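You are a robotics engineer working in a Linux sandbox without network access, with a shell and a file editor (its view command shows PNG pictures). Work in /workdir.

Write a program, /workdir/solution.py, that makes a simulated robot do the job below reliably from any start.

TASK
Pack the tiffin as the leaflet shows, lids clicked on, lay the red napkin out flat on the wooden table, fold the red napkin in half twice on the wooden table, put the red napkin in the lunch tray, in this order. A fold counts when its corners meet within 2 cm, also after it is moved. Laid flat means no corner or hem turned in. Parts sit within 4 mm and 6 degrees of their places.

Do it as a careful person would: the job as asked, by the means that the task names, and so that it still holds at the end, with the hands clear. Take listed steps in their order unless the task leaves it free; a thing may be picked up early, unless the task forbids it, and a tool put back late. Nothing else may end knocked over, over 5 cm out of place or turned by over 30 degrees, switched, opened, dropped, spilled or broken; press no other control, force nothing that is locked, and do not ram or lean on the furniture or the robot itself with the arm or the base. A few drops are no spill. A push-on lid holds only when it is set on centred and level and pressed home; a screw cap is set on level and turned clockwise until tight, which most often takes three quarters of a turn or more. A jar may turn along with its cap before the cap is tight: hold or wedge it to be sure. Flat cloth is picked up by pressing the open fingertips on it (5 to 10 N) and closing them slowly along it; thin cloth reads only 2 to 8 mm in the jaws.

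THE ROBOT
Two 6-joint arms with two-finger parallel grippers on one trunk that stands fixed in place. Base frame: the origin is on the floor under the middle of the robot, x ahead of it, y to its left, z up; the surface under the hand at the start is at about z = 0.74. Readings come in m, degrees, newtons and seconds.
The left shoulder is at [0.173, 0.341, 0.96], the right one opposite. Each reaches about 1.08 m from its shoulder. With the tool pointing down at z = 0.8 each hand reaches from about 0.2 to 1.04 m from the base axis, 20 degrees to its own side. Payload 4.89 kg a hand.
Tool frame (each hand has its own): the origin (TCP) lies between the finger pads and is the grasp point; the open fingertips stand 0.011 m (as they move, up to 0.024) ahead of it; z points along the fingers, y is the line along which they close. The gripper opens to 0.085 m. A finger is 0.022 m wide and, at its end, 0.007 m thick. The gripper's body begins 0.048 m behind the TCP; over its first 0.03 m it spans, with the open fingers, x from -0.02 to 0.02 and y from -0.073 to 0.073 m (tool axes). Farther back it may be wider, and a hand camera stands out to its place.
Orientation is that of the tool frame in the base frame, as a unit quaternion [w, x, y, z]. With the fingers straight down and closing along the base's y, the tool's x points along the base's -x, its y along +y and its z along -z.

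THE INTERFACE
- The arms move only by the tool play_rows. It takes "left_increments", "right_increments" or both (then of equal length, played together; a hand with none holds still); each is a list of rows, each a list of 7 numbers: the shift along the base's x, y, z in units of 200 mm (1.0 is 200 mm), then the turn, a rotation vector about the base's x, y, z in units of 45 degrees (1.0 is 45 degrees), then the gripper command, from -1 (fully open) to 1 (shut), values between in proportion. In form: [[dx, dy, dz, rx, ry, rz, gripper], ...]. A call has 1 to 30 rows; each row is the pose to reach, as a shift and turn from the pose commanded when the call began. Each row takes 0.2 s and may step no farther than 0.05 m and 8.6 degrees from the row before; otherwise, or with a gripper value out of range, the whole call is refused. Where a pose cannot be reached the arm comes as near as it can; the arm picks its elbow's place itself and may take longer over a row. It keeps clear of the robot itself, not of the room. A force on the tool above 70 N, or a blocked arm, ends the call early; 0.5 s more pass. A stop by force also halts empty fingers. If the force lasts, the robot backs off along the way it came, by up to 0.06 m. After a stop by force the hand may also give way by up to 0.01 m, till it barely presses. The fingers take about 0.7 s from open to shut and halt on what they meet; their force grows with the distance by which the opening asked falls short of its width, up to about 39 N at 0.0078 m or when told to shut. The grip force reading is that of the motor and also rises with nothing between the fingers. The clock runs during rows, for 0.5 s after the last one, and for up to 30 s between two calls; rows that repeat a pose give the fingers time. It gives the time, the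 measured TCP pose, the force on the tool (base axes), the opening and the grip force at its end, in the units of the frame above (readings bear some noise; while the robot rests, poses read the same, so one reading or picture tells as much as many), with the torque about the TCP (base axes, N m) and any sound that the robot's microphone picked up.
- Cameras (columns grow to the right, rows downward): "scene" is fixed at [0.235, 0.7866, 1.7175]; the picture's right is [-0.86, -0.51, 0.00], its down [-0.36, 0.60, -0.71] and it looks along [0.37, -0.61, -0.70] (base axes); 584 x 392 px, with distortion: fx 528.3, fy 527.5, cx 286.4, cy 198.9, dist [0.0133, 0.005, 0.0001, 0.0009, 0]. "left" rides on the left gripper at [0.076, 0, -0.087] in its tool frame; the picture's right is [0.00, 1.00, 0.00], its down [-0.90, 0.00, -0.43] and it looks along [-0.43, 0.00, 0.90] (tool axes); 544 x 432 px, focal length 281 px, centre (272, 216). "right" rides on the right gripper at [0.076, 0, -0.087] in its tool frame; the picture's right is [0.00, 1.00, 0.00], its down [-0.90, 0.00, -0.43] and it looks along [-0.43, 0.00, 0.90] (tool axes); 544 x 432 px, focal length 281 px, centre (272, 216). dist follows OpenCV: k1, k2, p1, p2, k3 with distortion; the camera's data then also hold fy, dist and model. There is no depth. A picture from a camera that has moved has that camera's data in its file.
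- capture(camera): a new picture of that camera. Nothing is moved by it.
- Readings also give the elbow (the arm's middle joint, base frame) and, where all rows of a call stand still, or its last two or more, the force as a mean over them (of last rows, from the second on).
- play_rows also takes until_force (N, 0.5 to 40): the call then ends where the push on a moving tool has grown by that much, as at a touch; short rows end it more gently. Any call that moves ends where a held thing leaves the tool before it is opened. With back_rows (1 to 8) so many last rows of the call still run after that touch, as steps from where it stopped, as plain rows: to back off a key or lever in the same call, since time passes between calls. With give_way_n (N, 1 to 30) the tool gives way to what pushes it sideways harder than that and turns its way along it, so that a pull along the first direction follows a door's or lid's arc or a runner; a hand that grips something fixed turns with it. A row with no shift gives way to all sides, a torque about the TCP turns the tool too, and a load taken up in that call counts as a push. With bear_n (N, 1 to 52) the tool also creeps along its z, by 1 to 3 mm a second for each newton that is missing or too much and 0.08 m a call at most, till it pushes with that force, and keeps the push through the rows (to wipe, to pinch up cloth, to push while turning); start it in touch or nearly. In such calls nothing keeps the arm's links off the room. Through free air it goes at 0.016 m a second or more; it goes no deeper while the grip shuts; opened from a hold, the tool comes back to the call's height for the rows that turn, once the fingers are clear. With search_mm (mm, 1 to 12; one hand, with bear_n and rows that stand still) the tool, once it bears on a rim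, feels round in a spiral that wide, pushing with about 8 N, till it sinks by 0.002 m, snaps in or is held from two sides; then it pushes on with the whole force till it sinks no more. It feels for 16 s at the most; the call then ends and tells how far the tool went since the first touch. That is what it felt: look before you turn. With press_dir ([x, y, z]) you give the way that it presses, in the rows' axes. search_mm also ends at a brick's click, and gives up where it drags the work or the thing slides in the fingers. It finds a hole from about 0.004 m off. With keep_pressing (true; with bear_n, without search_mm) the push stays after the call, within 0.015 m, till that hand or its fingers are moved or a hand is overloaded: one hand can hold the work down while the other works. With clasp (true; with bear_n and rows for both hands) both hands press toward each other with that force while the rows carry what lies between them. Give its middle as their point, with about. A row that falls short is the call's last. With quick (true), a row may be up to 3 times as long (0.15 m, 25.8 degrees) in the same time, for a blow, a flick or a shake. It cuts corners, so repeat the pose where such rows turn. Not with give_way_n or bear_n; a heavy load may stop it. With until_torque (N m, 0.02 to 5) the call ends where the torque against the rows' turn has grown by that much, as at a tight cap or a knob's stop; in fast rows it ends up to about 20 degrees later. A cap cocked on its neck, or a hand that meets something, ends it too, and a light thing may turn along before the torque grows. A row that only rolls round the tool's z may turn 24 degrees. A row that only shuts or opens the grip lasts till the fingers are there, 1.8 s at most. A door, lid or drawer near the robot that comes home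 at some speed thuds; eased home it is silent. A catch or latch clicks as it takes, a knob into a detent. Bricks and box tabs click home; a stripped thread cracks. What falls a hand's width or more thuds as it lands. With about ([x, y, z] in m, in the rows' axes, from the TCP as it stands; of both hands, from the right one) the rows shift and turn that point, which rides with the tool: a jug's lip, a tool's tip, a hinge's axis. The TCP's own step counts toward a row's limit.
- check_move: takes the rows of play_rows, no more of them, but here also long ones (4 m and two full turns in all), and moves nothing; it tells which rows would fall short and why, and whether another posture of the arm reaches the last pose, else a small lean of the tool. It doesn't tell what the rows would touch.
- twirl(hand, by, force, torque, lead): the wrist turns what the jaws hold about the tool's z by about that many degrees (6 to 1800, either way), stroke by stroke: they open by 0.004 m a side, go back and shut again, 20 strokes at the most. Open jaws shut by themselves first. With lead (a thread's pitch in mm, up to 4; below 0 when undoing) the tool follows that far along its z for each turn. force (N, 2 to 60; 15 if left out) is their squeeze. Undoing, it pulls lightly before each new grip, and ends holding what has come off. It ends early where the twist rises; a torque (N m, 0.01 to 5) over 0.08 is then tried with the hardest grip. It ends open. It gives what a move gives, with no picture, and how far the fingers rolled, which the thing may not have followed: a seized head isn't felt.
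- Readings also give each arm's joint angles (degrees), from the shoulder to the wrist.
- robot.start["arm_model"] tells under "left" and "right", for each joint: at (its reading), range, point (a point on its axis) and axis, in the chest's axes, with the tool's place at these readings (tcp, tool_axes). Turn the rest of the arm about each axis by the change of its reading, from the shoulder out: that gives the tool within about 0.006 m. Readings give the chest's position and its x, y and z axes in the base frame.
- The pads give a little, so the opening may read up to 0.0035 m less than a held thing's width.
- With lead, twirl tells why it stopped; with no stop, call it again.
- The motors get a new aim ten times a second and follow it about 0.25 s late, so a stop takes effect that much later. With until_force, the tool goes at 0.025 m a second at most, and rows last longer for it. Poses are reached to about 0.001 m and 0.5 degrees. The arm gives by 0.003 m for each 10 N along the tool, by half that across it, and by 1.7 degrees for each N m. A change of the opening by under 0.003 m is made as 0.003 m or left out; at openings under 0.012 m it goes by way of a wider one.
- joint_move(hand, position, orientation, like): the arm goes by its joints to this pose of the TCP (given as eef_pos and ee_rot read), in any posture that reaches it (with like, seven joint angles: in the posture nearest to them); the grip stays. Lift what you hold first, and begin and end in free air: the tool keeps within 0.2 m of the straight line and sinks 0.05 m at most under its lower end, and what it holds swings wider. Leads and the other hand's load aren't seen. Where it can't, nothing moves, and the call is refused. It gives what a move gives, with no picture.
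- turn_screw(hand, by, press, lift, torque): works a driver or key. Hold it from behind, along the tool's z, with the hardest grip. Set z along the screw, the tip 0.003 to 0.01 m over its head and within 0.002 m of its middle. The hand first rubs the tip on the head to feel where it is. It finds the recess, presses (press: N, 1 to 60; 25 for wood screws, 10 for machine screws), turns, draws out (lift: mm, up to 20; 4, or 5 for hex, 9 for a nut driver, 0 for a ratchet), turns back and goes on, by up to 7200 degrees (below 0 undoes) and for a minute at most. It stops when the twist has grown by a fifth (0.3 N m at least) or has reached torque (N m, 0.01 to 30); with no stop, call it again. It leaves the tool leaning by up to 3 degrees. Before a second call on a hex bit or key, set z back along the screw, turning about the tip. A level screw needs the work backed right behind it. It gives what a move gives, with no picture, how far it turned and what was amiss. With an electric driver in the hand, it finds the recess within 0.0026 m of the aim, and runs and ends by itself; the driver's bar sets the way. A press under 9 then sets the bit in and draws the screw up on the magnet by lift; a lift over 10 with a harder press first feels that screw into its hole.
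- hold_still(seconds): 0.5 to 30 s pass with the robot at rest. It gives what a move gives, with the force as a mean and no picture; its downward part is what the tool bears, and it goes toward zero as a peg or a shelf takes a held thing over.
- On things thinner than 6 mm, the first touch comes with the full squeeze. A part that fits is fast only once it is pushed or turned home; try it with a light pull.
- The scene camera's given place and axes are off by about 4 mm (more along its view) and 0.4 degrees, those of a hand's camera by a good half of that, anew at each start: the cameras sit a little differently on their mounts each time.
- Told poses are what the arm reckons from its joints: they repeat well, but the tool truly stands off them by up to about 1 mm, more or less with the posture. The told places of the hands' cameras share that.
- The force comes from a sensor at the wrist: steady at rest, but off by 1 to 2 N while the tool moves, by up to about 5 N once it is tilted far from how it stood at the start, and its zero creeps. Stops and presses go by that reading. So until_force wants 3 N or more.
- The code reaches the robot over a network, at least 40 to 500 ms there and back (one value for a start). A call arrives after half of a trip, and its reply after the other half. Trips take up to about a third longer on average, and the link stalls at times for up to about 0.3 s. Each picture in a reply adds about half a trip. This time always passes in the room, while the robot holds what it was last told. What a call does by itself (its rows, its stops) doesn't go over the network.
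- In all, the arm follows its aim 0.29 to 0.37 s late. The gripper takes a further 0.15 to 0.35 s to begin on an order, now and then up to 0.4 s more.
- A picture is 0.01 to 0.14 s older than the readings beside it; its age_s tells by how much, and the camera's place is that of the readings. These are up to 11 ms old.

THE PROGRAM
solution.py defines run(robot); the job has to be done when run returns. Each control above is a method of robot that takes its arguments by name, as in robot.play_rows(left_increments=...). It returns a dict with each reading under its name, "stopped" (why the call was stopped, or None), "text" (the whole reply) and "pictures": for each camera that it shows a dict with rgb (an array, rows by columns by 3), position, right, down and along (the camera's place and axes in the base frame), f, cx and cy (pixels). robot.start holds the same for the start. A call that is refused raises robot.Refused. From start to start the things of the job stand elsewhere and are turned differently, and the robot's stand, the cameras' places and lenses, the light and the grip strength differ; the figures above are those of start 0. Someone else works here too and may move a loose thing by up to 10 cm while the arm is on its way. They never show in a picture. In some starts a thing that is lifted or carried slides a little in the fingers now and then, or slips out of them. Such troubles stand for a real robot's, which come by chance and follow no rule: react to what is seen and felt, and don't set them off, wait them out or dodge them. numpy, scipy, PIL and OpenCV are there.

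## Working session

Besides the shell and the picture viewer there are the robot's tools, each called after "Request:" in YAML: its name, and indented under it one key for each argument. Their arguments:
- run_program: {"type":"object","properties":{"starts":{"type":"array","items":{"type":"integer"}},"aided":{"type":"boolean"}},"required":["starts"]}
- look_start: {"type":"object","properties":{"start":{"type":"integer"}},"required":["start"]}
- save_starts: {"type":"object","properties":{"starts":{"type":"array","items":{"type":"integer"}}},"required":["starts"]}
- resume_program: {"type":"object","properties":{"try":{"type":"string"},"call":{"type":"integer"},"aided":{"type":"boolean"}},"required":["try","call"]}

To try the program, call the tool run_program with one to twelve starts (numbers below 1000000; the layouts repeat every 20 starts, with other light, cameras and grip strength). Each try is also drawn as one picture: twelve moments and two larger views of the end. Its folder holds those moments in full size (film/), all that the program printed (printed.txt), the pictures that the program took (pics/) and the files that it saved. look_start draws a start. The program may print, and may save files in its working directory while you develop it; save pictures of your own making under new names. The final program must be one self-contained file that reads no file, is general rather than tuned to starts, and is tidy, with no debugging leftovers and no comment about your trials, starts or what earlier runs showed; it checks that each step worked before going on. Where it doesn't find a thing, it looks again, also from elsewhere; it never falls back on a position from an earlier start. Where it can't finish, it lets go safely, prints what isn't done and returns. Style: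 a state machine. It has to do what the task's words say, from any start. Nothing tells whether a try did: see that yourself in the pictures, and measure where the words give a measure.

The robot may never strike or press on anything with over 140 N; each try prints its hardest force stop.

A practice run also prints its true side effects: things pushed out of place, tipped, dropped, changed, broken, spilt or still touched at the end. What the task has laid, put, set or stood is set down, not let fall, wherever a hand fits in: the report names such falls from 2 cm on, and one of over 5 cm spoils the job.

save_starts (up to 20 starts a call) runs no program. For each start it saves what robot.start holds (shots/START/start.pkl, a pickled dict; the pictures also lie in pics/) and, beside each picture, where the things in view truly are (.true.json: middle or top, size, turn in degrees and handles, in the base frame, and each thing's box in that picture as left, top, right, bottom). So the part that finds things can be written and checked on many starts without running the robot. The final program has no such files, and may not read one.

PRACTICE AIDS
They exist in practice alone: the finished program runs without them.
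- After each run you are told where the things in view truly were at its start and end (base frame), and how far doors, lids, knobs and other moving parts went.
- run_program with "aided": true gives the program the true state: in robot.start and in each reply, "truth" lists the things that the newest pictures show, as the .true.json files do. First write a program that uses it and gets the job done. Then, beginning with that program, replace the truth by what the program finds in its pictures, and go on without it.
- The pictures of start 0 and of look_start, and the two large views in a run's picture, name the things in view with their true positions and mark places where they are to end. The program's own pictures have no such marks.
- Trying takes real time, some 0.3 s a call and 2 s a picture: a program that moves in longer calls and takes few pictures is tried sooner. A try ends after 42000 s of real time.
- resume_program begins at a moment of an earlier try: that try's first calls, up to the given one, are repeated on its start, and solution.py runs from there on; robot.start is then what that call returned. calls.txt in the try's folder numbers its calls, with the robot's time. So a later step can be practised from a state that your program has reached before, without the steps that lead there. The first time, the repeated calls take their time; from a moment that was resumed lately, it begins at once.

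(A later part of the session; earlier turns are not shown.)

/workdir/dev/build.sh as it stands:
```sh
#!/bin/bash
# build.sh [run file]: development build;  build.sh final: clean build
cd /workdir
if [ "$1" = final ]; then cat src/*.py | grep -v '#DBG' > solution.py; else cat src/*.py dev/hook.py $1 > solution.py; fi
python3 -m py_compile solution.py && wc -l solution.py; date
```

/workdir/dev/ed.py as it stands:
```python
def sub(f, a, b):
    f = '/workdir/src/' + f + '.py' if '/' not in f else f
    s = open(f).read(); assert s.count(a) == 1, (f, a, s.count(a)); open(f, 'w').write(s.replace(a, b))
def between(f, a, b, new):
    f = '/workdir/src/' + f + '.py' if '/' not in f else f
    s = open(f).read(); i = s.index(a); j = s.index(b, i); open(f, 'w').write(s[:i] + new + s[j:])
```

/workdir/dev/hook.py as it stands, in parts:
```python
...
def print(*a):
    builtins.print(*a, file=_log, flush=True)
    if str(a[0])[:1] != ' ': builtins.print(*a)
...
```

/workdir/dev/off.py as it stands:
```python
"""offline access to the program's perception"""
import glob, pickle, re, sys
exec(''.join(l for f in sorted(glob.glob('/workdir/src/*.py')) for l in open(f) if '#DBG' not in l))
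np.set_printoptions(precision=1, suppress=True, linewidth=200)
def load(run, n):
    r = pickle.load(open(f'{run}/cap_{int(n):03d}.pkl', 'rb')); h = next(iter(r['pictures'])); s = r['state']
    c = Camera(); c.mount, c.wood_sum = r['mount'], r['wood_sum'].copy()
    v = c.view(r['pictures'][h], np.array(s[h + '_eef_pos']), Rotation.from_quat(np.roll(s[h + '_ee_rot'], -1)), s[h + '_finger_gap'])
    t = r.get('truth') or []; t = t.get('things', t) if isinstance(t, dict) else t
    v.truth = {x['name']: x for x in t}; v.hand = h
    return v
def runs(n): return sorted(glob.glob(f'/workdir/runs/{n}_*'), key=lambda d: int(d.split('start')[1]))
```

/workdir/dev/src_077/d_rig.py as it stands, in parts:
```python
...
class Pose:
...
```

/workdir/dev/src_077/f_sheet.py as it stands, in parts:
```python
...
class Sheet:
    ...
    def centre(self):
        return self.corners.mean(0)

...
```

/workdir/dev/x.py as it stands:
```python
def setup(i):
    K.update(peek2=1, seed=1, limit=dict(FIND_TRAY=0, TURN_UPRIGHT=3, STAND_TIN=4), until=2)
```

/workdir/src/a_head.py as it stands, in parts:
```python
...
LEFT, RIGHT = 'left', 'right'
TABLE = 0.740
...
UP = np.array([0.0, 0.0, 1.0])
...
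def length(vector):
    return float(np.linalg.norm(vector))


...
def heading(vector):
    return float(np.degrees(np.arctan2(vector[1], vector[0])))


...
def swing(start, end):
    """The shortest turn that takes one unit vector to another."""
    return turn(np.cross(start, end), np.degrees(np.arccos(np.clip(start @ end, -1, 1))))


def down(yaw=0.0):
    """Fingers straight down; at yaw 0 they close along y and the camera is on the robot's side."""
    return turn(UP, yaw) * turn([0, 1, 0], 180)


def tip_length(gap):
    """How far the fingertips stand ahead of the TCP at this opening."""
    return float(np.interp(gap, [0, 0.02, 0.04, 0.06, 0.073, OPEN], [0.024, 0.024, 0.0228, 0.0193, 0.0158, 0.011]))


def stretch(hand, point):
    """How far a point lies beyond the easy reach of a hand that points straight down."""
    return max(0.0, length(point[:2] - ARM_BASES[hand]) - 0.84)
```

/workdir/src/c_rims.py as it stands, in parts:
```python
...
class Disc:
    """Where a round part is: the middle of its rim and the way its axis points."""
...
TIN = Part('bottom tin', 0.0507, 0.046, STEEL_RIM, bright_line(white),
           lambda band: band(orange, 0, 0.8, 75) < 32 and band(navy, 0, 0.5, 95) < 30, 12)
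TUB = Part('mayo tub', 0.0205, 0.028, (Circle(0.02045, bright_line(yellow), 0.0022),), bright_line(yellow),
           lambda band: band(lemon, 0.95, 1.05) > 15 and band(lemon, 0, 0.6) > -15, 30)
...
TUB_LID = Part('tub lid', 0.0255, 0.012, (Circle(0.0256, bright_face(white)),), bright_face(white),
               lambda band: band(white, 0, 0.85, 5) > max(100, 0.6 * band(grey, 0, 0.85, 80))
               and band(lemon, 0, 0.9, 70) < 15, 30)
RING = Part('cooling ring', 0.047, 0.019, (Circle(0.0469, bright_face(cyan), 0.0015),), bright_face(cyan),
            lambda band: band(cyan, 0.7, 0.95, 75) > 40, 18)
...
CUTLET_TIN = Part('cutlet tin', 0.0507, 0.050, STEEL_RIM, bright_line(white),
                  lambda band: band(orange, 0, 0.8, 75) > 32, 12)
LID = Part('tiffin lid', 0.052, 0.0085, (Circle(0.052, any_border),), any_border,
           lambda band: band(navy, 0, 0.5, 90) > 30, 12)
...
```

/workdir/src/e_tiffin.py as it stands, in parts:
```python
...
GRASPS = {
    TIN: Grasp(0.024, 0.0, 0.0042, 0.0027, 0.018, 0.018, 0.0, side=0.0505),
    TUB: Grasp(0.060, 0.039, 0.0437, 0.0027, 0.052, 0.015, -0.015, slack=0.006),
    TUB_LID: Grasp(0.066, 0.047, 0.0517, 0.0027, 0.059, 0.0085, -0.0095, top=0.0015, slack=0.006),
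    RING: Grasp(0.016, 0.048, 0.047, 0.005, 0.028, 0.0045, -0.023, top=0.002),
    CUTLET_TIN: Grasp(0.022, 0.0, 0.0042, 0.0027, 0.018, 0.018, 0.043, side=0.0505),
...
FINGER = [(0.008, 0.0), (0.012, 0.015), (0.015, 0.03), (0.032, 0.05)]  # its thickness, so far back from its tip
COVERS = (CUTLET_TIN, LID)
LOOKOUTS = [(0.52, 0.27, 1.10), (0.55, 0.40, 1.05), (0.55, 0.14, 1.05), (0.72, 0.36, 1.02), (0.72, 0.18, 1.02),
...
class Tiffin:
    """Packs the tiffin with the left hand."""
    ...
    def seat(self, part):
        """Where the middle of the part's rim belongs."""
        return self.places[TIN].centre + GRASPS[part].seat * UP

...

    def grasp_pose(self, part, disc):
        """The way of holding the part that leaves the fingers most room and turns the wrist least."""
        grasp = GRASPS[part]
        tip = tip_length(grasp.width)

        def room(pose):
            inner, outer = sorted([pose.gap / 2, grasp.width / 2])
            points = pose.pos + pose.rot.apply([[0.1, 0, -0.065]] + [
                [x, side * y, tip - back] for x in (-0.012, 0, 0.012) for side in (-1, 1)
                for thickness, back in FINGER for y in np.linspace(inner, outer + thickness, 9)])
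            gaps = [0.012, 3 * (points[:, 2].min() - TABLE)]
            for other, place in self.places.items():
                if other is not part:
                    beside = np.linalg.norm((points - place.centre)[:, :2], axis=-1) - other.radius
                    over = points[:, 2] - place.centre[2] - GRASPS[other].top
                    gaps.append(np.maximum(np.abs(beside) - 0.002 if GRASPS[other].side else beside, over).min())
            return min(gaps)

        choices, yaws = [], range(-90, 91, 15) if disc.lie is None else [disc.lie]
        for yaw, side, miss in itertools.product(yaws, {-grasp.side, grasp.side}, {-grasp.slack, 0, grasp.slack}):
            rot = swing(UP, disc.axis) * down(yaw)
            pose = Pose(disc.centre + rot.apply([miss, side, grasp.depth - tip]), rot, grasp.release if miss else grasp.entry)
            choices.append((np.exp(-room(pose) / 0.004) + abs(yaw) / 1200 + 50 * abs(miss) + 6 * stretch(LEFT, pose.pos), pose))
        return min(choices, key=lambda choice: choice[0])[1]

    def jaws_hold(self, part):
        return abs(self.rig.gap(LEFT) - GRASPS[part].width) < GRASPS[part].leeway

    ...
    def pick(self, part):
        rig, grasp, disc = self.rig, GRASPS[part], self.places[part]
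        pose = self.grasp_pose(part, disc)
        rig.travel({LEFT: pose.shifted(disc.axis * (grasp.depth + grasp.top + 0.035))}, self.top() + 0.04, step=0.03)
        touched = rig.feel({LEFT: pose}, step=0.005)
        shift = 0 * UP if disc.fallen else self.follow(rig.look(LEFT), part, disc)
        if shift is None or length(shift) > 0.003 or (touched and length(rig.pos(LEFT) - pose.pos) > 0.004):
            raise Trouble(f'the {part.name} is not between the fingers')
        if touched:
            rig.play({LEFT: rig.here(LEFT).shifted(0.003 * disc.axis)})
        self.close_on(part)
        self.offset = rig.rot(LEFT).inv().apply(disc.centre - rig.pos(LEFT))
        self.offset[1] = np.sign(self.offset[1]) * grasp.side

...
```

Request:
run_program:
  starts: [0,3,8,9,10,12,13,14,15,16,17,34]
  aided: true

```text
start 0: the program ran to its end; ended at 466 s after 249 calls; force stops 1, the hardest at 78 N; side effects: none; picture: runs/080_start0/film.png
truly, at the start (base frame, m): bottom tiffin tin middle [0.676, 0.269, 0.771], turned -90.0 degrees; mini mayo tub middle [0.575, 0.343, 0.762], turned 104.0 degrees; cooling ring middle [0.681, 0.401, 0.758], turned -90.0 degrees; cutlet tin middle [0.814, 0.269, 0.773], turned -90.0 degrees; white tub lid middle [0.556, 0.26, 0.755], turned -48.0 degrees; tiffin lid middle [0.814, 0.399, 0.765], turned -90.0 degrees; red napkin middle [0.734, 0.007, 0.754], its own corners [[0.901, 0.091, 0.741], [0.894, -0.089, 0.744], [0.569, -0.078, 0.741], [0.573, 0.087, 0.742]], 40% lying open; wooden table top [0.892, 0.005, 0.74], turned -90.0 degrees; lunch tray top [0.665, -0.324, 0.744], turned -89.0 degrees; lunch tray middle [0.665, -0.324, 0.749], turned -89.0 degrees
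truly, at the end (base frame, m): bottom tiffin tin middle [0.66, 0.279, 0.771], turned 96.0 degrees; mini mayo tub middle [0.634, 0.273, 0.776], turned 170.0 degrees; cooling ring middle [0.681, 0.401, 0.758], turned -90.0 degrees; cutlet tin middle [0.814, 0.269, 0.773], turned -90.0 degrees; white tub lid middle [0.556, 0.26, 0.755], turned -49.0 degrees; tiffin lid middle [0.814, 0.399, 0.765], turned -90.0 degrees; red napkin middle [0.734, 0.007, 0.754], its own corners [[0.901, 0.091, 0.741], [0.894, -0.089, 0.744], [0.569, -0.078, 0.741], [0.573, 0.087, 0.742]], 40% lying open; lunch tray top [0.665, -0.324, 0.744], turned -89.0 degrees; tiffin board middle [0.706, 0.333, 0.744], turned -90.0 degrees; lunch tray middle [0.665, -0.324, 0.749], turned -89.0 degrees
While putting a part in the tiffin: the mayo tub slipped out of the fingers
While turning a fallen part upright: the jaws did not close on the mayo tub
While turning a fallen part upright: the mayo tub is not between the fingers
While standing the bottom tin level: the bottom tin is not to be seen
While turning a fallen part upright: a hand met something on its way
While turning a fallen part upright: the mayo tub is not between the fingers
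While turning a fallen part upright: the mayo tub is not between the fingers
STOPPED STAND_TIN

start 3: the program ran to its end; ended at 435 s after 257 calls; force stops 0; side effects: none; picture: runs/080_start3/film.png
truly, at the start (base frame, m): bottom tiffin tin middle [0.576, 0.169, 0.771], turned -90.0 degrees; mini mayo tub middle [0.46, 0.103, 0.76], turned 32.0 degrees; cooling ring middle [0.581, 0.301, 0.758], turned -90.0 degrees; cutlet tin middle [0.714, 0.169, 0.773], turned -90.0 degrees; white tub lid middle [0.443, 0.223, 0.755], turned 40.0 degrees; tiffin lid middle [0.714, 0.299, 0.765], turned -90.0 degrees; red napkin middle [0.634, -0.093, 0.754], its own corners [[0.801, -0.009, 0.741], [0.794, -0.189, 0.744], [0.469, -0.178, 0.741], [0.473, -0.013, 0.742]], 40% lying open; wooden table top [0.792, -0.095, 0.74], turned -90.0 degrees; lunch tray top [0.591, -0.423, 0.744], turned -90.0 degrees; tiffin board middle [0.606, 0.233, 0.744], turned -90.0 degrees; lunch tray middle [0.591, -0.423, 0.749], turned -90.0 degrees; tiffin leaflet middle [0.981, 0.025, 0.873], turned -90.0 degrees
truly, at the end (base frame, m): bottom tiffin tin middle [0.577, 0.169, 0.771], turned -90.0 degrees; mini mayo tub middle [0.578, 0.168, 0.766], turned -112.0 degrees; cooling ring middle [0.581, 0.301, 0.758], turned -90.0 degrees; cutlet tin middle [0.714, 0.169, 0.773], turned -90.0 degrees; white tub lid middle [0.431, 0.221, 0.753], turned 43.0 degrees; tiffin lid middle [0.714, 0.299, 0.765], turned -90.0 degrees; red napkin middle [0.634, -0.093, 0.754], its own corners [[0.801, -0.009, 0.741], [0.794, -0.189, 0.744], [0.469, -0.178, 0.741], [0.473, -0.013, 0.742]], 40% lying open; lunch tray top [0.591, -0.423, 0.744], turned -90.0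 degrees; tiffin board middle [0.606, 0.233, 0.744], turned -90.0 degrees; lunch tray middle [0.591, -0.423, 0.749], turned -90.0 degrees; tiffin leaflet middle [0.981, 0.025, 0.873], turned -90.0 degrees
While putting a part in the tiffin: the mayo tub is not between the fingers
While putting a part in the tiffin: the mayo tub slipped out of the fingers
While putting a part in the tiffin: the mayo tub slipped out of the fingers
While putting a part in the tiffin: the mayo tub slipped out of the fingers
While putting a part in the tiffin: the mayo tub slipped out of the fingers
REACHED

start 8: the program ran to its end; ended at 143 s after 84 calls; force stops 0; side effects: none; picture: runs/080_start8/film.png
truly, at the start (base frame, m): bottom tiffin tin middle [0.626, 0.169, 0.771], turned -90.0 degrees; mini mayo tub middle [0.48, 0.306, 0.759], turned 49.0 degrees; cooling ring middle [0.631, 0.301, 0.758], turned -90.0 degrees; cutlet tin middle [0.764, 0.169, 0.773], turned -90.0 degrees; white tub lid middle [0.511, 0.09, 0.751], turned 173.0 degrees; tiffin lid middle [0.764, 0.299, 0.765], turned -90.0 degrees; red napkin middle [0.684, -0.093, 0.754], its own corners [[0.851, -0.009, 0.741], [0.844, -0.188, 0.744], [0.519, -0.178, 0.741], [0.523, -0.013, 0.742]], 40% lying open; wooden table top [0.843, -0.095, 0.74], turned -90.0 degrees; lunch tray top [0.641, -0.423, 0.744], turned -90.0 degrees; lunch tray middle [0.641, -0.423, 0.749], turned -90.0 degrees; tiffin board middle [0.656, 0.233, 0.744], turned -90.0 degrees
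truly, at the end (base frame, m): bottom tiffin tin middle [0.626, 0.169, 0.771], turned -90.0 degrees; mini mayo tub middle [0.626, 0.17, 0.766], turned 49.0 degrees; cooling ring middle [0.631, 0.301, 0.758], turned -90.0 degrees; cutlet tin middle [0.764, 0.169, 0.773], turned -90.0 degrees; white tub lid middle [0.511, 0.09, 0.751], turned 173.0 degrees; tiffin lid middle [0.764, 0.299, 0.765], turned -90.0 degrees; red napkin middle [0.684, -0.093, 0.754], its own corners [[0.851, -0.009, 0.741], [0.844, -0.188, 0.744], [0.519, -0.178, 0.741], [0.523, -0.013, 0.742]], 40% lying open; lunch tray top [0.641, -0.423, 0.744], turned -90.0 degrees; tiffin board middle [0.656, 0.233, 0.744], turned -90.0 degrees; lunch tray middle [0.641, -0.423, 0.749], turned -90.0 degrees; tiffin leaflet middle [1.031, 0.025, 0.873], turned -90.0 degrees
While putting a part in the tiffin: the mayo tub slipped out of the fingers
While putting a part in the tiffin: the mayo tub slipped out of the fingers
REACHED

start 9: the program ran to its end; ended at 93 s after 60 calls; force stops 0; side effects: none; picture: runs/080_start9/film.png
truly, at the start (base frame, m): bottom tiffin tin middle [0.526, 0.319, 0.771], turned -90.0 degrees; mini mayo tub middle [0.425, 0.401, 0.762], turned -75.0 degrees; cooling ring middle [0.531, 0.451, 0.758], turned -90.0 degrees; cutlet tin middle [0.664, 0.319, 0.773], turned -90.0 degrees; white tub lid middle [0.389, 0.257, 0.751], turned -57.0 degrees; tiffin lid middle [0.664, 0.449, 0.765], turned -90.0 degrees; red napkin middle [0.584, 0.057, 0.754], its own corners [[0.751, 0.141, 0.741], [0.744, -0.039, 0.744], [0.419, -0.028, 0.741], [0.423, 0.137, 0.742]], 40% lying open; wooden table top [0.742, 0.055, 0.74], turned -90.0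 degrees; lunch tray top [0.541, -0.273, 0.744], turned -90.0 degrees; tiffin board middle [0.556, 0.383, 0.744], turned -90.0 degrees; lunch tray middle [0.541, -0.273, 0.749], turned -90.0 degrees; tiffin leaflet middle [0.931, 0.175, 0.873], turned -90.0 degrees
truly, at the end (base frame, m): bottom tiffin tin middle [0.526, 0.319, 0.771], turned -90.0 degrees; mini mayo tub middle [0.526, 0.319, 0.766], turned -84.0 degrees; cooling ring middle [0.531, 0.451, 0.758], turned -90.0 degrees; cutlet tin middle [0.664, 0.319, 0.773], turned -90.0 degrees; white tub lid middle [0.389, 0.257, 0.751], turned -57.0 degrees; tiffin lid middle [0.664, 0.449, 0.765], turned -90.0 degrees; red napkin middle [0.584, 0.057, 0.754], its own corners [[0.751, 0.141, 0.741], [0.744, -0.039, 0.744], [0.419, -0.028, 0.741], [0.423, 0.137, 0.742]], 40% lying open; wooden table top [0.742, 0.055, 0.74], turned -90.0 degrees; lunch tray top [0.541, -0.273, 0.744], turned -90.0 degrees; tiffin board middle [0.556, 0.383, 0.744], turned -90.0 degrees; lunch tray middle [0.541, -0.273, 0.749], turned -90.0 degrees; tiffin leaflet middle [0.931, 0.175, 0.873], turned -90.0 degrees
While putting a part in the tiffin: the mayo tub slipped out of the fingers
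REACHED

start 10: the program ran to its end; ended at 695 s after 357 calls; force stops 0; side effects: tiffin pot on the floor; picture: runs/080_start10/film.png
truly, at the start (base frame, m): bottom tiffin tin middle [0.607, 0.177, 0.768], turned 86.0 degrees; mini mayo tub middle [0.529, 0.447, 0.76], turned 50.0 degrees; cooling ring middle [0.679, 0.405, 0.758], turned -89.0 degrees; cutlet tin middle [0.813, 0.274, 0.773], turned -89.0 degrees; white tub lid middle [0.575, 0.286, 0.755], turned -89.0 degrees; tiffin lid middle [0.812, 0.404, 0.765], turned -89.0 degrees; red napkin middle [0.734, 0.007, 0.754], its own corners [[0.901, 0.091, 0.741], [0.894, -0.089, 0.744], [0.569, -0.078, 0.741], [0.573, 0.087, 0.742]], 40% lying open; wooden table top [0.892, 0.005, 0.74], turned -90.0 degrees; lunch tray top [0.691, -0.323, 0.744], turned -90.0 degrees; tiffin board middle [0.705, 0.337, 0.744], turned -89.0 degrees; lunch tray middle [0.691, -0.323, 0.749], turned -90.0 degrees
truly, at the end (base frame, m): bottom tiffin tin middle [0.679, 0.274, 0.771], turned 87.0 degrees; mini mayo tub middle [0.456, 0.334, 0.014], turned -171.0 degrees; cooling ring middle [0.679, 0.405, 0.758], turned -89.0 degrees; cutlet tin middle [0.813, 0.274, 0.773], turned -89.0 degrees; white tub lid middle [0.575, 0.286, 0.755], turned -89.0 degrees; tiffin lid middle [0.812, 0.404, 0.765], turned -89.0 degrees; red napkin middle [0.734, 0.007, 0.754], its own corners [[0.901, 0.091, 0.741], [0.894, -0.089, 0.744], [0.569, -0.078, 0.741], [0.573, 0.087, 0.742]], 40% lying open; lunch tray top [0.691, -0.323, 0.744], turned -90.0 degrees; lunch tray middle [0.691, -0.323, 0.749], turned -90.0 degrees; tiffin board middle [0.705, 0.337, 0.744], turned -89.0 degrees
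While putting a part in the tiffin: the mayo tub slipped out of the fingers
While putting a part in the tiffin: the mayo tub slipped out of the fingers
While looking at a part: the mayo tub is not to be seen
While looking at a part: the mayo tub is not to be seen
While looking at a part: the mayo tub is not to be seen
While looking at a part: the mayo tub is not to be seen
While looking at a part: the mayo tub is not to be seen
While looking at a part: the mayo tub is not to be seen
STOPPED STAND_TIN

start 12: the program ran to its end; ended at 119 s after 60 calls; force stops 0; side effects: none; picture: runs/080_start12/film.png
truly, at the start (base frame, m): bottom tiffin tin middle [0.626, 0.319, 0.771], turned -90.0 degrees; mini mayo tub middle [0.482, 0.408, 0.76], turned -43.0 degrees; cooling ring middle [0.631, 0.451, 0.758], turned -90.0 degrees; cutlet tin middle [0.764, 0.319, 0.773], turned -90.0 degrees; white tub lid middle [0.526, 0.333, 0.755], turned -90.0 degrees; tiffin lid middle [0.764, 0.449, 0.765], turned -90.0 degrees; red napkin middle [0.684, 0.057, 0.754], its own corners [[0.851, 0.141, 0.741], [0.844, -0.039, 0.744], [0.519, -0.028, 0.741], [0.523, 0.137, 0.742]], 40% lying open; wooden table top [0.842, 0.055, 0.74], turned -90.0 degrees; lunch tray top [0.641, -0.273, 0.744], turned -90.0 degrees; lunch tray middle [0.641, -0.273, 0.749], turned -90.0 degrees; tiffin board middle [0.656, 0.383, 0.744], turned -90.0 degrees
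truly, at the end (base frame, m): bottom tiffin tin middle [0.626, 0.319, 0.771], turned -90.0 degrees; mini mayo tub middle [0.627, 0.32, 0.766], turned 83.0 degrees; cooling ring middle [0.631, 0.451, 0.758], turned -90.0 degrees; cutlet tin middle [0.764, 0.319, 0.773], turned -90.0 degrees; white tub lid middle [0.526, 0.333, 0.755], turned -90.0 degrees; tiffin lid middle [0.764, 0.449, 0.765], turned -90.0 degrees; red napkin middle [0.684, 0.057, 0.754], its own corners [[0.851, 0.141, 0.741], [0.844, -0.039, 0.744], [0.519, -0.028, 0.741], [0.523, 0.137, 0.742]], 40% lying open; wooden table top [0.842, 0.055, 0.74], turned -90.0 degrees; lunch tray top [0.641, -0.273, 0.744], turned -90.0 degrees; tiffin board middle [0.656, 0.383, 0.744], turned -90.0 degrees; lunch tray middle [0.641, -0.273, 0.749], turned -90.0 degrees; tiffin leaflet middle [1.031, 0.175, 0.873], turned -90.0 degrees
While putting a part in the tiffin: the mayo tub slipped out of the fingers
REACHED

start 13: the program ran to its end; ended at 264 s after 143 calls; force stops 0; side effects: none; picture: runs/080_start13/film.png
truly, at the start (base frame, m): bottom tiffin tin middle [0.576, 0.219, 0.771], turned -90.0 degrees; mini mayo tub middle [0.432, 0.317, 0.76], turned -93.0 degrees; cooling ring middle [0.581, 0.351, 0.758], turned -90.0 degrees; cutlet tin middle [0.714, 0.219, 0.773], turned -90.0 degrees; white tub lid middle [0.464, 0.175, 0.755], turned -19.0 degrees; tiffin lid middle [0.714, 0.349, 0.765], turned -90.0 degrees; red napkin middle [0.634, -0.043, 0.754], its own corners [[0.801, 0.041, 0.741], [0.794, -0.138, 0.744], [0.469, -0.128, 0.741], [0.473, 0.037, 0.742]], 40% lying open; wooden table top [0.793, -0.045, 0.74], turned -90.0 degrees; lunch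 tray top [0.577, -0.373, 0.744], turned -90.0 degrees; lunch tray middle [0.577, -0.373, 0.749], turned -90.0 degrees; tiffin board middle [0.606, 0.283, 0.744], turned -90.0 degrees; tiffin leaflet middle [0.981, 0.075, 0.873], turned -90.0 degrees
truly, at the end (base frame, m): bottom tiffin tin middle [0.577, 0.219, 0.771], turned -90.0 degrees; mini mayo tub middle [0.576, 0.218, 0.766], turned 52.0 degrees; cooling ring middle [0.581, 0.351, 0.758], turned -90.0 degrees; cutlet tin middle [0.714, 0.219, 0.773], turned -90.0 degrees; white tub lid middle [0.464, 0.175, 0.755], turned -19.0 degrees; tiffin lid middle [0.714, 0.349, 0.765], turned -90.0 degrees; red napkin middle [0.634, -0.043, 0.754], its own corners [[0.801, 0.041, 0.741], [0.794, -0.138, 0.744], [0.469, -0.128, 0.741], [0.473, 0.037, 0.742]], 40% lying open; wooden table top [0.793, -0.045, 0.74], turned -90.0 degrees; lunch tray top [0.577, -0.373, 0.744], turned -90.0 degrees; tiffin board middle [0.606, 0.283, 0.744], turned -90.0 degrees; lunch tray middle [0.577, -0.373, 0.749], turned -90.0 degrees; tiffin leaflet middle [0.981, 0.075, 0.873], turned -90.0 degrees
While putting a part in the tiffin: the mayo tub slipped out of the fingers
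While putting a part in the tiffin: the mayo tub slipped out of the fingers
While looking at a part: the mayo tub is not to be seen
While putting a part in the tiffin: the mayo tub slipped out of the fingers
REACHED

start 14: the program ran to its end; ended at 74 s after 43 calls; force stops 0; side effects: none; picture: runs/080_start14/film.png
truly, at the start (base frame, m): bottom tiffin tin middle [0.676, 0.269, 0.771], turned -90.0 degrees; mini mayo tub middle [0.549, 0.452, 0.762], turned -115.0 degrees; cooling ring middle [0.681, 0.401, 0.758], turned -90.0 degrees; cutlet tin middle [0.814, 0.269, 0.773], turned -90.0 degrees; white tub lid middle [0.582, 0.325, 0.755], turned 83.0 degrees; tiffin lid middle [0.814, 0.399, 0.765], turned -90.0 degrees; red napkin middle [0.734, 0.007, 0.754], its own corners [[0.901, 0.091, 0.741], [0.894, -0.089, 0.744], [0.569, -0.078, 0.741], [0.573, 0.087, 0.742]], 40% lying open; wooden table top [0.892, 0.005, 0.74], turned -90.0 degrees; lunch tray top [0.691, -0.323, 0.744], turned -90.0 degrees; tiffin board middle [0.706, 0.333, 0.744], turned -90.0 degrees; lunch tray middle [0.691, -0.323, 0.749], turned -90.0 degrees
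truly, at the end (base frame, m): bottom tiffin tin middle [0.676, 0.269, 0.771], turned -90.0 degrees; mini mayo tub middle [0.675, 0.268, 0.766], turned -99.0 degrees; cooling ring middle [0.681, 0.401, 0.758], turned -90.0 degrees; cutlet tin middle [0.814, 0.269, 0.773], turned -90.0 degrees; white tub lid middle [0.582, 0.325, 0.755], turned 83.0 degrees; tiffin lid middle [0.814, 0.399, 0.765], turned -90.0 degrees; red napkin middle [0.734, 0.007, 0.754], its own corners [[0.901, 0.091, 0.741], [0.894, -0.089, 0.744], [0.569, -0.078, 0.741], [0.573, 0.087, 0.742]], 40% lying open; wooden table top [0.892, 0.005, 0.74], turned -90.0 degrees; lunch tray top [0.691, -0.323, 0.744], turned -90.0 degrees; tiffin board middle [0.706, 0.333, 0.744], turned -90.0 degrees; lunch tray middle [0.691, -0.323, 0.749], turned -90.0 degrees; tiffin leaflet middle [1.081, 0.125, 0.873], turned -90.0 degrees
While putting a part in the tiffin: the mayo tub slipped out of the fingers
REACHED

start 15: the program ran to its end; ended at 453 s after 234 calls; force stops 0; side effects: none; picture: runs/080_start15/film.png
truly, at the start (base frame, m): bottom tiffin tin middle [0.576, 0.169, 0.771], turned -90.0 degrees; mini mayo tub middle [0.438, 0.098, 0.759], turned -68.0 degrees; cooling ring middle [0.581, 0.301, 0.758], turned -90.0 degrees; cutlet tin middle [0.714, 0.169, 0.773], turned -90.0 degrees; white tub lid middle [0.478, 0.334, 0.755], turned 176.0 degrees; tiffin lid middle [0.714, 0.299, 0.765], turned -90.0 degrees; red napkin middle [0.634, -0.093, 0.754], its own corners [[0.801, -0.009, 0.741], [0.794, -0.188, 0.744], [0.469, -0.178, 0.741], [0.473, -0.013, 0.742]], 40% lying open; wooden table top [0.793, -0.095, 0.74], turned -90.0 degrees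; lunch tray top [0.591, -0.423, 0.744], turned -90.0 degrees; lunch tray middle [0.591, -0.423, 0.749], turned -90.0 degrees; tiffin board middle [0.606, 0.233, 0.744], turned -90.0 degrees
truly, at the end (base frame, m): bottom tiffin tin middle [0.507, 0.157, 0.771], turned 63.0 degrees; mini mayo tub middle [0.481, 0.165, 0.776], turned 107.0 degrees; cooling ring middle [0.581, 0.301, 0.758], turned -90.0 degrees; cutlet tin middle [0.714, 0.169, 0.773], turned -90.0 degrees; white tub lid middle [0.478, 0.334, 0.755], turned 176.0 degrees; tiffin lid middle [0.714, 0.299, 0.765], turned -90.0 degrees; red napkin middle [0.634, -0.093, 0.754], its own corners [[0.801, -0.009, 0.741], [0.794, -0.188, 0.744], [0.469, -0.178, 0.741], [0.473, -0.013, 0.742]], 40% lying open; wooden table top [0.793, -0.095, 0.74], turned -90.0 degrees; lunch tray top [0.591, -0.423, 0.744], turned -90.0 degrees; tiffin board middle [0.606, 0.233, 0.744], turned -90.0 degrees; lunch tray middle [0.591, -0.423, 0.749], turned -90.0 degrees
While putting a part in the tiffin: the mayo tub is not between the fingers
While putting a part in the tiffin: the mayo tub slipped out of the fingers
While standing the bottom tin level: the bottom tin is not to be seen
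While turning a fallen part upright: the jaws did not close on the mayo tub
While turning a fallen part upright: the mayo tub is not between the fingers
While turning a fallen part upright: the mayo tub is not between the fingers
While turning a fallen part upright: the mayo tub is not between the fingers
While turning a fallen part upright: the mayo tub is not between the fingers
STOPPED STAND_TIN

start 16: the program ran to its end; ended at 507 s after 267 calls; force stops 1, the hardest at 78 N; side effects: none; picture: runs/080_start16/film.png
truly, at the start (base frame, m): bottom tiffin tin middle [0.599, 0.126, 0.771], turned -49.0 degrees; mini mayo tub middle [0.543, 0.335, 0.762], turned -146.0 degrees; cooling ring middle [0.681, 0.301, 0.758], turned -90.0 degrees; cutlet tin middle [0.814, 0.169, 0.773], turned -90.0 degrees; white tub lid middle [0.556, 0.25, 0.755], turned 65.0 degrees; tiffin lid middle [0.814, 0.299, 0.765], turned -90.0 degrees; red napkin middle [0.734, -0.093, 0.754], its own corners [[0.901, -0.009, 0.741], [0.894, -0.188, 0.744], [0.569, -0.178, 0.741], [0.573, -0.013, 0.742]], 40% lying open; wooden table top [0.893, -0.095, 0.74], turned -90.0 degrees; lunch tray top [0.691, -0.423, 0.744], turned -90.0 degrees; lunch tray middle [0.691, -0.423, 0.749], turned -90.0 degrees; tiffin board middle [0.706, 0.233, 0.744], turned -90.0 degrees
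truly, at the end (base frame, m): bottom tiffin tin middle [0.617, 0.32, 0.785], turned -120.0 degrees; mini mayo tub middle [0.592, 0.332, 0.782], turned -24.0 degrees; cooling ring middle [0.681, 0.301, 0.758], turned -90.0 degrees; cutlet tin middle [0.814, 0.169, 0.773], turned -90.0 degrees; white tub lid middle [0.557, 0.25, 0.755], turned 65.0 degrees; tiffin lid middle [0.814, 0.299, 0.765], turned -90.0 degrees; red napkin middle [0.734, -0.093, 0.754], its own corners [[0.901, -0.009, 0.741], [0.894, -0.188, 0.744], [0.569, -0.178, 0.741], [0.573, -0.013, 0.742]], 40% lying open; wooden table top [0.893, -0.095, 0.74], turned -90.0 degrees; lunch tray top [0.691, -0.423, 0.744], turned -90.0 degrees; tiffin board middle [0.706, 0.233, 0.744], turned -90.0 degrees; lunch tray middle [0.691, -0.423, 0.749], turned -90.0 degrees
While putting a part in the tiffin: the mayo tub slipped out of the fingers
While looking at a part: the mayo tub is not to be seen
While putting a part in the tiffin: the mayo tub slipped out of the fingers
While putting a part in the tiffin: the mayo tub slipped out of the fingers
While turning a fallen part upright: a hand cannot get to where it should
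While turning a fallen part upright: the mayo tub is not between the fingers
While turning a fallen part upright: the mayo tub is not between the fingers
While turning a fallen part upright: a hand met something on its way
STOPPED STAND_TIN

start 17: the program ran to its end; ended at 79 s after 43 calls; force stops 0; side effects: none; picture: runs/080_start17/film.png
truly, at the start (base frame, m): bottom tiffin tin middle [0.676, 0.269, 0.771], turned -90.0 degrees; mini mayo tub middle [0.56, 0.361, 0.762], turned -123.0 degrees; cooling ring middle [0.681, 0.401, 0.758], turned -90.0 degrees; cutlet tin middle [0.814, 0.269, 0.773], turned -90.0 degrees; white tub lid middle [0.566, 0.259, 0.755], turned -45.0 degrees; tiffin lid middle [0.814, 0.399, 0.765], turned -90.0 degrees; red napkin middle [0.734, 0.007, 0.754], its own corners [[0.901, 0.091, 0.741], [0.894, -0.089, 0.744], [0.569, -0.078, 0.741], [0.573, 0.087, 0.742]], 40% lying open; wooden table top [0.892, 0.005, 0.74], turned -90.0 degrees; lunch tray middle [0.691, -0.323, 0.749], turned -90.0 degrees; tiffin board middle [0.706, 0.333, 0.744], turned -90.0 degrees
truly, at the end (base frame, m): bottom tiffin tin middle [0.676, 0.269, 0.771], turned -90.0 degrees; mini mayo tub middle [0.676, 0.27, 0.766], turned -139.0 degrees; cooling ring middle [0.681, 0.401, 0.758], turned -90.0 degrees; cutlet tin middle [0.814, 0.269, 0.773], turned -90.0 degrees; white tub lid middle [0.566, 0.259, 0.755], turned -45.0 degrees; tiffin lid middle [0.814, 0.399, 0.765], turned -90.0 degrees; red napkin middle [0.734, 0.007, 0.754], its own corners [[0.901, 0.091, 0.741], [0.894, -0.089, 0.744], [0.569, -0.078, 0.741], [0.573, 0.087, 0.742]], 40% lying open; lunch tray top [0.691, -0.323, 0.744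], turned -90.0 degrees; tiffin board middle [0.706, 0.333, 0.744], turned -90.0 degrees; lunch tray middle [0.691, -0.323, 0.749], turned -90.0 degrees; tiffin leaflet middle [1.081, 0.125, 0.873], turned -90.0 degrees
While putting a part in the tiffin: the mayo tub slipped out of the fingers
REACHED

start 34: the program ran to its end; ended at 305 s after 163 calls; force stops 0; side effects: none; picture: runs/080_start34/film.png
truly, at the start (base frame, m): bottom tiffin tin middle [0.676, 0.269, 0.771], turned -90.0 degrees; mini mayo tub middle [0.549, 0.452, 0.762], turned -115.0 degrees; cooling ring middle [0.681, 0.401, 0.758], turned -90.0 degrees; cutlet tin middle [0.814, 0.269, 0.773], turned -90.0 degrees; white tub lid middle [0.582, 0.325, 0.755], turned 83.0 degrees; tiffin lid middle [0.814, 0.399, 0.765], turned -90.0 degrees; red napkin middle [0.734, 0.007, 0.754], its own corners [[0.901, 0.091, 0.741], [0.894, -0.089, 0.744], [0.569, -0.078, 0.741], [0.573, 0.087, 0.742]], 40% lying open; wooden table top [0.892, 0.005, 0.74], turned -90.0 degrees; lunch tray top [0.691, -0.323, 0.744], turned -90.0 degrees; tiffin board middle [0.706, 0.333, 0.744], turned -90.0 degrees; lunch tray middle [0.691, -0.323, 0.749], turned -90.0 degrees
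truly, at the end (base frame, m): bottom tiffin tin middle [0.676, 0.269, 0.771], turned -90.0 degrees; mini mayo tub middle [0.675, 0.269, 0.766], turned -8.0 degrees; cooling ring middle [0.681, 0.401, 0.758], turned -90.0 degrees; cutlet tin middle [0.814, 0.269, 0.773], turned -90.0 degrees; white tub lid middle [0.582, 0.325, 0.755], turned 82.0 degrees; tiffin lid middle [0.814, 0.399, 0.765], turned -90.0 degrees; red napkin middle [0.734, 0.007, 0.754], its own corners [[0.901, 0.091, 0.741], [0.894, -0.089, 0.744], [0.569, -0.078, 0.741], [0.573, 0.087, 0.742]], 40% lying open; wooden table top [0.892, 0.005, 0.74], turned -90.0 degrees; lunch tray top [0.691, -0.323, 0.744], turned -90.0 degrees; tiffin board middle [0.706, 0.333, 0.744], turned -90.0 degrees; lunch tray middle [0.691, -0.323, 0.749], turned -90.0 degrees; tiffin leaflet middle [1.081, 0.125, 0.873], turned -90.0 degrees
While putting a part in the tiffin: the mayo tub slipped out of the fingers
While looking at a part: the mayo tub is not to be seen
While turning a fallen part upright: the mayo tub slipped out of the fingers
While putting a part in the tiffin: the mayo tub slipped out of the fingers
REACHED
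```

```bash
cd /workdir && for d in $(ls -dv runs/080_*); do echo "== $d"; grep -E " DROP|PEEK left|PEEK regrip .-70|^[^ ]" $d/log.txt | grep -v "slipped out" | sed -E "s/gap 0.*//; s/While (putting a part in the tiffin|looking at a part)//; s/mayo tub //; s/\(\[[^]]*\], //; s/ +/ /g" | tr '\n' ';' | cut -c1-900; echo; done
```

```text
== runs/080_start0
 DROP 4/7 [ 22. -15. 28.] 175 call 28;While turning a fallen part upright: the jaws did not close on the mayo tub; PEEK left 176) ;While turning a fallen part upright: the is not between the fingers;While standing the bottom tin level: the bottom tin is not to be seen;While turning a fallen part upright: a hand met something on its way;While turning a fallen part upright: the is not between the fingers;While turning a fallen part upright: the is not between the fingers;STOPPED STAND_TIN;

== runs/080_start3
: the is not between the fingers; DROP 5/10 [-60. -64. 13.] 24 call 46; DROP 4/8 [-67. 73. 14.] 180 call 84; PEEK left 0) ; DROP 5/8 [-0. -1. 18.] 180 call 140; PEEK left 0) ; DROP 4/8 [-96. 61. 14.] 180 call 194; PEEK left 0) ;REACHED;

== runs/080_start8
 DROP 1/5 [-110. 104. 14.] 0 call 29; DROP 6/8 [-16. 16. 28.] 0 call 52;REACHED;

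== runs/080_start9
 DROP 5/7 [-13. 14. 28.] 0 call 28;REACHED;

== runs/080_start10
 DROP 2/7 [-55. 51. 14.] 0 call 56; DROP 0/4 [-221. 59. -734.] 0 call 79;: the is not to be seen;: the is not to be seen;: the is not to be seen;: the is not to be seen;: the is not to be seen;: the is not to be seen;STOPPED STAND_TIN;

== runs/080_start12
 DROP 5/7 [ 1. 1. 18.] 0 call 45;REACHED;

== runs/080_start13
 DROP 1/4 [-113. 83. 14.] 0 call 29; DROP 4/8 [-62. 42. 22.] 90 call 54;: the is not to be seen; PEEK left 0) ; DROP 6/9 [ 0. -2. 18.] 0 call 128;REACHED;

== runs/080_start14
 DROP 10/12 [-1. -1. 18.] 0 call 28;REACHED;

== runs/080_start15
: the is not between the fingers; DROP 5/8 [24. -3. 28.] 180 call 47;While standing the bottom tin level: the bottom tin is not to be seen; PEEK left 179) ;While turning a fallen part upright: the jaws did not close on the mayo tub;While turning a fallen part upright: the is not between the fingers;While turning a fallen part upright: the is not between the fingers;While turning a fallen part upright: the is not between the fingers; PEEK left 178) ;While turning a fallen part upright: the is not between the fingers;STOPPED STAND_TIN;

== runs/080_start16
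 DROP 7/10 [-41. 51. 22.] 90 call 41;: the is not to be seen; PEEK left 0) ; DROP 3/8 [-25. 74. 14.] 0 call 119; DROP 1/4 [-14. -23. 28.] 176 call 142;While turning a fallen part upright: a hand cannot get to where it should;While turning a fallen part upright: the is not between the fingers;While turning a fallen part upright: the is not between the fingers;While turning a fallen part upright: a hand met something on its way;STOPPED STAND_TIN;

== runs/080_start17
 DROP 6/8 [ 1. 1. 18.] 0 call 28;REACHED;

== runs/080_start34
 DROP 9/12 [-37. 60. 22.] 90 call 28;: the is not to be seen; PEEK left 0) ; DROP 7/9 [-15. 14. 28.] 0 call 131;REACHED;
```

```bash
cd /workdir/dev && cat > e1.py <<'E'
from ed import *
between('e_tiffin', '    def grasp_pose(self, part, disc):', '    def jaws_hold(', '''    def finger_room(self, part, pose):
        """How much room the other parts and the table leave to a hand that grips a part in this pose."""
        inner, outer = sorted([pose.gap / 2, GRASPS[part].width / 2])
        points = pose.pos + pose.rot.apply([CAMERA_CORNER] + [
            [x, side * y, tip_length(GRASPS[part].width) - back] for x in (-0.012, 0, 0.012) for side in (-1, 1)
            for thickness, back in FINGER for y in (inner, outer, outer + thickness)])
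        gaps = [0.012, 3 * (points[:, 2].min() - TABLE)]
        for other, place in self.places.items():
            if other is not part:
                beside = np.linalg.norm((points - place.centre)[:, :2], axis=-1) - other.radius
                if GRASPS[other].side:
                    within = length((self.places[part].centre - place.centre)[:2]) < other.radius - part.radius / 2
                    beside = (-beside if within else beside) - 0.002
                gaps.append(np.maximum(beside, points[:, 2] - place.centre[2] - GRASPS[other].top).min())
        return min(gaps)

    def grasp_pose(self, part):
        """The way of holding the part that leaves the fingers most room and turns the wrist least."""
        grasp, disc = GRASPS[part], self.places[part]
        choices, yaws = [], range(-90, 91, 5) if disc.lie is None else [disc.lie]
        for yaw, side, miss in itertools.product(yaws, {-grasp.side, grasp.side}, {*np.linspace(-1, 1, 5) * grasp.slack}):
            rot = swing(UP, disc.axis) * down(yaw)
            depth = grasp.depth * (1 - 35 * abs(miss)) if disc.lie is None else grasp.depth
            pose = Pose(disc.centre + rot.apply([miss, side, depth - tip_length(grasp.width)]), rot,
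                        grasp.release if miss else grasp.entry)
            crowding = np.exp(-self.finger_room(part, pose) / 0.004)
            choices.append((crowding + abs(yaw) / 1200 + 70 * abs(miss) + 6 * stretch(LEFT, pose.pos), pose))
        return min(choices, key=lambda choice: choice[0])[1]

''')
sub('e_tiffin', 'self.grasp_pose(part, disc)', 'self.grasp_pose(part)')
sub('e_tiffin', '0.015, -0.015, slack=0.006', '0.015, -0.015, slack=0.008')
sub('e_tiffin', 'COVERS = (', "CAMERA_CORNER = [0.1, 0.0, -0.065]  # in the tool's axes\nCOVERS = (")
E
python3 e1.py; cat > t2.py <<'E'
from off import *
import time
t=Tiffin(None)
t.places={TIN:Disc(np.array([.676,.269,.794]),UP),RING:Disc(np.array([.681,.401,.767]),UP),CUTLET_TIN:Disc(np.array([.814,.269,.798]),UP),LID:Disc(np.array([.814,.399,.7565]),UP),TUB_LID:Disc(np.array([.582,.325,.76]),UP)}
for c in ([22,-15,42],[24,-3,42],[-16,16,42],[0,0,32],[-42,63,28],[-100,120,28]):
    t.places[TUB]=Disc(np.array([.676,.269,.748])+np.array(c)/1000,UP); t0=time.time(); p=t.grasp_pose(TUB)
    print(c,p.rot.inv().apply(t.places[TUB].centre-p.pos)*1000,round(heading(-p.rot.apply([1,0,0]))),p.gap,round(t.finger_room(TUB,p)*1000,1),round(time.time()-t0,2))
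for part in GRASPS:
    p=t.grasp_pose(part); print(part.name,p.rot.inv().apply(t.places[part].centre-p.pos)*1000,round(heading(-p.rot.apply([1,0,0]))),p.gap,round(t.finger_room(part,p)*1000,1))
for part in (TUB,TUB_LID,RING,CUTLET_TIN,LID):
    t.places[part]=Disc(t.seat(part),UP)
    p=t.grasp_pose(part); print('seated',part.name,p.rot.inv().apply(t.places[part].centre-p.pos)*1000,round(heading(-p.rot.apply([1,0,0]))),p.gap,round(t.finger_room(part,p)*1000,1))
E
python3 t2.py; sed -i 's/until=2/until=1/' x.py; cd ..; dev/build.sh dev/x.py
```

```text
[22, -15, 42] [-8.   0.  11.4] -30 0.052 0.2 0.06
[24, -3, 42] [-8.  -0.  11.4] -5 0.052 0.7 0.06
[-16, 16, 42] [ 8.  -0.  11.4] -45 0.052 2.3 0.06
[0, 0, 32] [0.  0.  7.2] 0 0.06 2.1 0.06
[-42, 63, 28] [4.  0.  9.3] -40 0.052 2.1 0.06
[-100, 120, 28] [0.  0.  7.2] -45 0.06 12.0 0.06
bottom tin [ 0.  50.5  6. ] 0 0.024 12.0
mayo tub [0.  0.  7.2] -45 0.06 12.0
tub lid [ 0.   0.  12.3] -40 0.066 12.0
cooling ring [ 0.   0.  17.1] 0 0.016 12.0
cutlet tin [ 0.  50.5  6. ] 0 0.022 12.0
tiffin lid [ 0.   0.  34.6] 0 0.05 12.0
seated mayo tub [0.  0.  7.2] 0 0.06 2.1
seated tub lid [ 3.   0.  13.1] 0 0.059 4.6
seated cooling ring [ 0.   0.  17.1] 0 0.016 -17.5
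seated cutlet tin [ 0.  50.5  6. ] 0 0.022 12.0
seated tiffin lid [ 0.   0.  34.6] 0 0.05 12.0
1898 solution.py
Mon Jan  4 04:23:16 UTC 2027
```

Request:
resume_program:
  try: "080_start0"
  call: 30
  aided: true

```text
start 0: the program ran to its end; ended at 210 s after 92 calls; force stops 0; side effects: none; picture: runs/081_start0/film.png
truly, at the start (base frame, m): bottom tiffin tin middle [0.676, 0.269, 0.771], turned -90.0 degrees; mini mayo tub middle [0.575, 0.343, 0.762], turned 104.0 degrees; cooling ring middle [0.681, 0.401, 0.758], turned -90.0 degrees; cutlet tin middle [0.814, 0.269, 0.773], turned -90.0 degrees; white tub lid middle [0.556, 0.26, 0.755], turned -48.0 degrees; tiffin lid middle [0.814, 0.399, 0.765], turned -90.0 degrees; red napkin middle [0.734, 0.007, 0.754], its own corners [[0.901, 0.091, 0.741], [0.894, -0.089, 0.744], [0.569, -0.078, 0.741], [0.573, 0.087, 0.742]], 40% lying open; wooden table top [0.892, 0.005, 0.74], turned -90.0 degrees; lunch tray top [0.665, -0.324, 0.744], turned -89.0 degrees; lunch tray middle [0.665, -0.324, 0.749], turned -89.0 degrees
truly, at the end (base frame, m): bottom tiffin tin middle [0.676, 0.269, 0.771], turned -90.0 degrees; mini mayo tub middle [0.676, 0.269, 0.766], turned 160.0 degrees; cooling ring middle [0.681, 0.401, 0.758], turned -90.0 degrees; cutlet tin middle [0.814, 0.269, 0.773], turned -90.0 degrees; white tub lid middle [0.556, 0.26, 0.755], turned -49.0 degrees; tiffin lid middle [0.814, 0.399, 0.765], turned -90.0 degrees; red napkin middle [0.734, 0.007, 0.754], its own corners [[0.901, 0.091, 0.741], [0.894, -0.089, 0.744], [0.569, -0.078, 0.741], [0.573, 0.087, 0.742]], 40% lying open; lunch tray top [0.665, -0.324, 0.744], turned -89.0 degrees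; tiffin board middle [0.706, 0.333, 0.744], turned -90.0 degrees; lunch tray middle [0.665, -0.324, 0.749], turned -89.0 degrees; tiffin leaflet middle [1.081, 0.125, 0.873], turned -90.0 degrees
While turning a fallen part upright: the mayo tub slipped out of the fingers
REACHED
```

Request:
resume_program:
  try: "076_start18"
  call: 30
  aided: true

```text
start 18: the program ran to its end; ended at 409 s after 192 calls; force stops 0; side effects: none; picture: runs/082_start18/film.png
truly, at the start (base frame, m): bottom tiffin tin middle [0.625, 0.214, 0.771], turned -91.0 degrees; mini mayo tub middle [0.501, 0.302, 0.762], turned 57.0 degrees; cooling ring middle [0.632, 0.346, 0.758], turned -91.0 degrees; cutlet tin middle [0.763, 0.212, 0.773], turned -91.0 degrees; white tub lid middle [0.488, 0.162, 0.752], turned -99.0 degrees; tiffin lid middle [0.765, 0.342, 0.765], turned -91.0 degrees; red napkin middle [0.684, -0.043, 0.754], its own corners [[0.851, 0.041, 0.741], [0.844, -0.139, 0.744], [0.519, -0.128, 0.741], [0.523, 0.037, 0.742]], 40% lying open; wooden table top [0.842, -0.045, 0.74], turned -90.0 degrees; lunch tray top [0.641, -0.373, 0.744], turned -90.0 degrees; tiffin board middle [0.656, 0.277, 0.744], turned -91.0 degrees; lunch tray middle [0.641, -0.373, 0.749], turned -90.0 degrees
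truly, at the end (base frame, m): bottom tiffin tin middle [0.626, 0.212, 0.771], turned -91.0 degrees; mini mayo tub middle [0.615, 0.184, 0.783], turned -26.0 degrees; cooling ring middle [0.632, 0.346, 0.758], turned -91.0 degrees; cutlet tin middle [0.763, 0.212, 0.773], turned -91.0 degrees; white tub lid middle [0.488, 0.162, 0.752], turned -99.0 degrees; tiffin lid middle [0.765, 0.342, 0.765], turned -91.0 degrees; red napkin middle [0.684, -0.043, 0.754], its own corners [[0.851, 0.041, 0.741], [0.844, -0.139, 0.744], [0.519, -0.128, 0.741], [0.523, 0.037, 0.742]], 40% lying open; wooden table top [0.842, -0.045, 0.74], turned -90.0 degrees; lunch tray top [0.641, -0.373, 0.744], turned -90.0 degrees; tiffin board middle [0.656, 0.277, 0.744], turned -91.0 degrees; lunch tray middle [0.641, -0.373, 0.749], turned -90.0 degrees; tiffin leaflet middle [1.031, 0.075, 0.873], turned -90.0 degrees
While looking at a part: the mayo tub is not to be seen
While turning a fallen part upright: the mayo tub is not between the fingers
While looking at a part: the mayo tub is not to be seen
While turning a fallen part upright: the mayo tub is not between the fingers
While looking at a part: the mayo tub is not to be seen
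While turning a fallen part upright: the mayo tub is not between the fingers
While looking at a part: the mayo tub is not to be seen
STOPPED TURN_UPRIGHT
```

Request:
resume_program:
  try: "076_start7"
  call: 49
  aided: true

```text
start 7: the program ran to its end; ended at 239 s after 94 calls; force stops 0; side effects: none; picture: runs/083_start7/film.png
truly, at the start (base frame, m): bottom tiffin tin middle [0.623, 0.177, 0.771], turned -90.0 degrees; mini mayo tub middle [0.519, 0.22, 0.762], turned -166.0 degrees; cooling ring middle [0.628, 0.309, 0.758], turned -90.0 degrees; cutlet tin middle [0.761, 0.177, 0.773], turned -90.0 degrees; white tub lid middle [0.524, 0.099, 0.751], turned 71.0 degrees; tiffin lid middle [0.761, 0.307, 0.765], turned -90.0 degrees; red napkin middle [0.684, -0.093, 0.754], its own corners [[0.851, -0.009, 0.741], [0.844, -0.188, 0.744], [0.519, -0.178, 0.741], [0.523, -0.013, 0.742]], 40% lying open; wooden table top [0.843, -0.095, 0.74], turned -90.0 degrees; lunch tray top [0.619, -0.427, 0.744], turned -92.0 degrees; tiffin board middle [0.653, 0.241, 0.744], turned -90.0 degrees; lunch tray middle [0.619, -0.427, 0.749], turned -92.0 degrees
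truly, at the end (base frame, m): bottom tiffin tin middle [0.623, 0.177, 0.771], turned -90.0 degrees; mini mayo tub middle [0.623, 0.177, 0.766], turned -45.0 degrees; cooling ring middle [0.628, 0.309, 0.758], turned -90.0 degrees; cutlet tin middle [0.761, 0.177, 0.773], turned -90.0 degrees; white tub lid middle [0.524, 0.099, 0.751], turned 71.0 degrees; tiffin lid middle [0.761, 0.307, 0.765], turned -90.0 degrees; red napkin middle [0.684, -0.093, 0.754], its own corners [[0.851, -0.009, 0.741], [0.844, -0.188, 0.744], [0.519, -0.178, 0.741], [0.523, -0.013, 0.742]], 40% lying open; wooden table top [0.843, -0.095, 0.74], turned -90.0 degrees; lunch tray top [0.619, -0.427, 0.744], turned -92.0 degrees; tiffin board middle [0.653, 0.241, 0.744], turned -90.0 degrees; lunch tray middle [0.619, -0.427, 0.749], turned -92.0 degrees; tiffin leaflet middle [1.031, 0.025, 0.873], turned -90.0 degrees
While looking at a part: the mayo tub is not to be seen
REACHED
```

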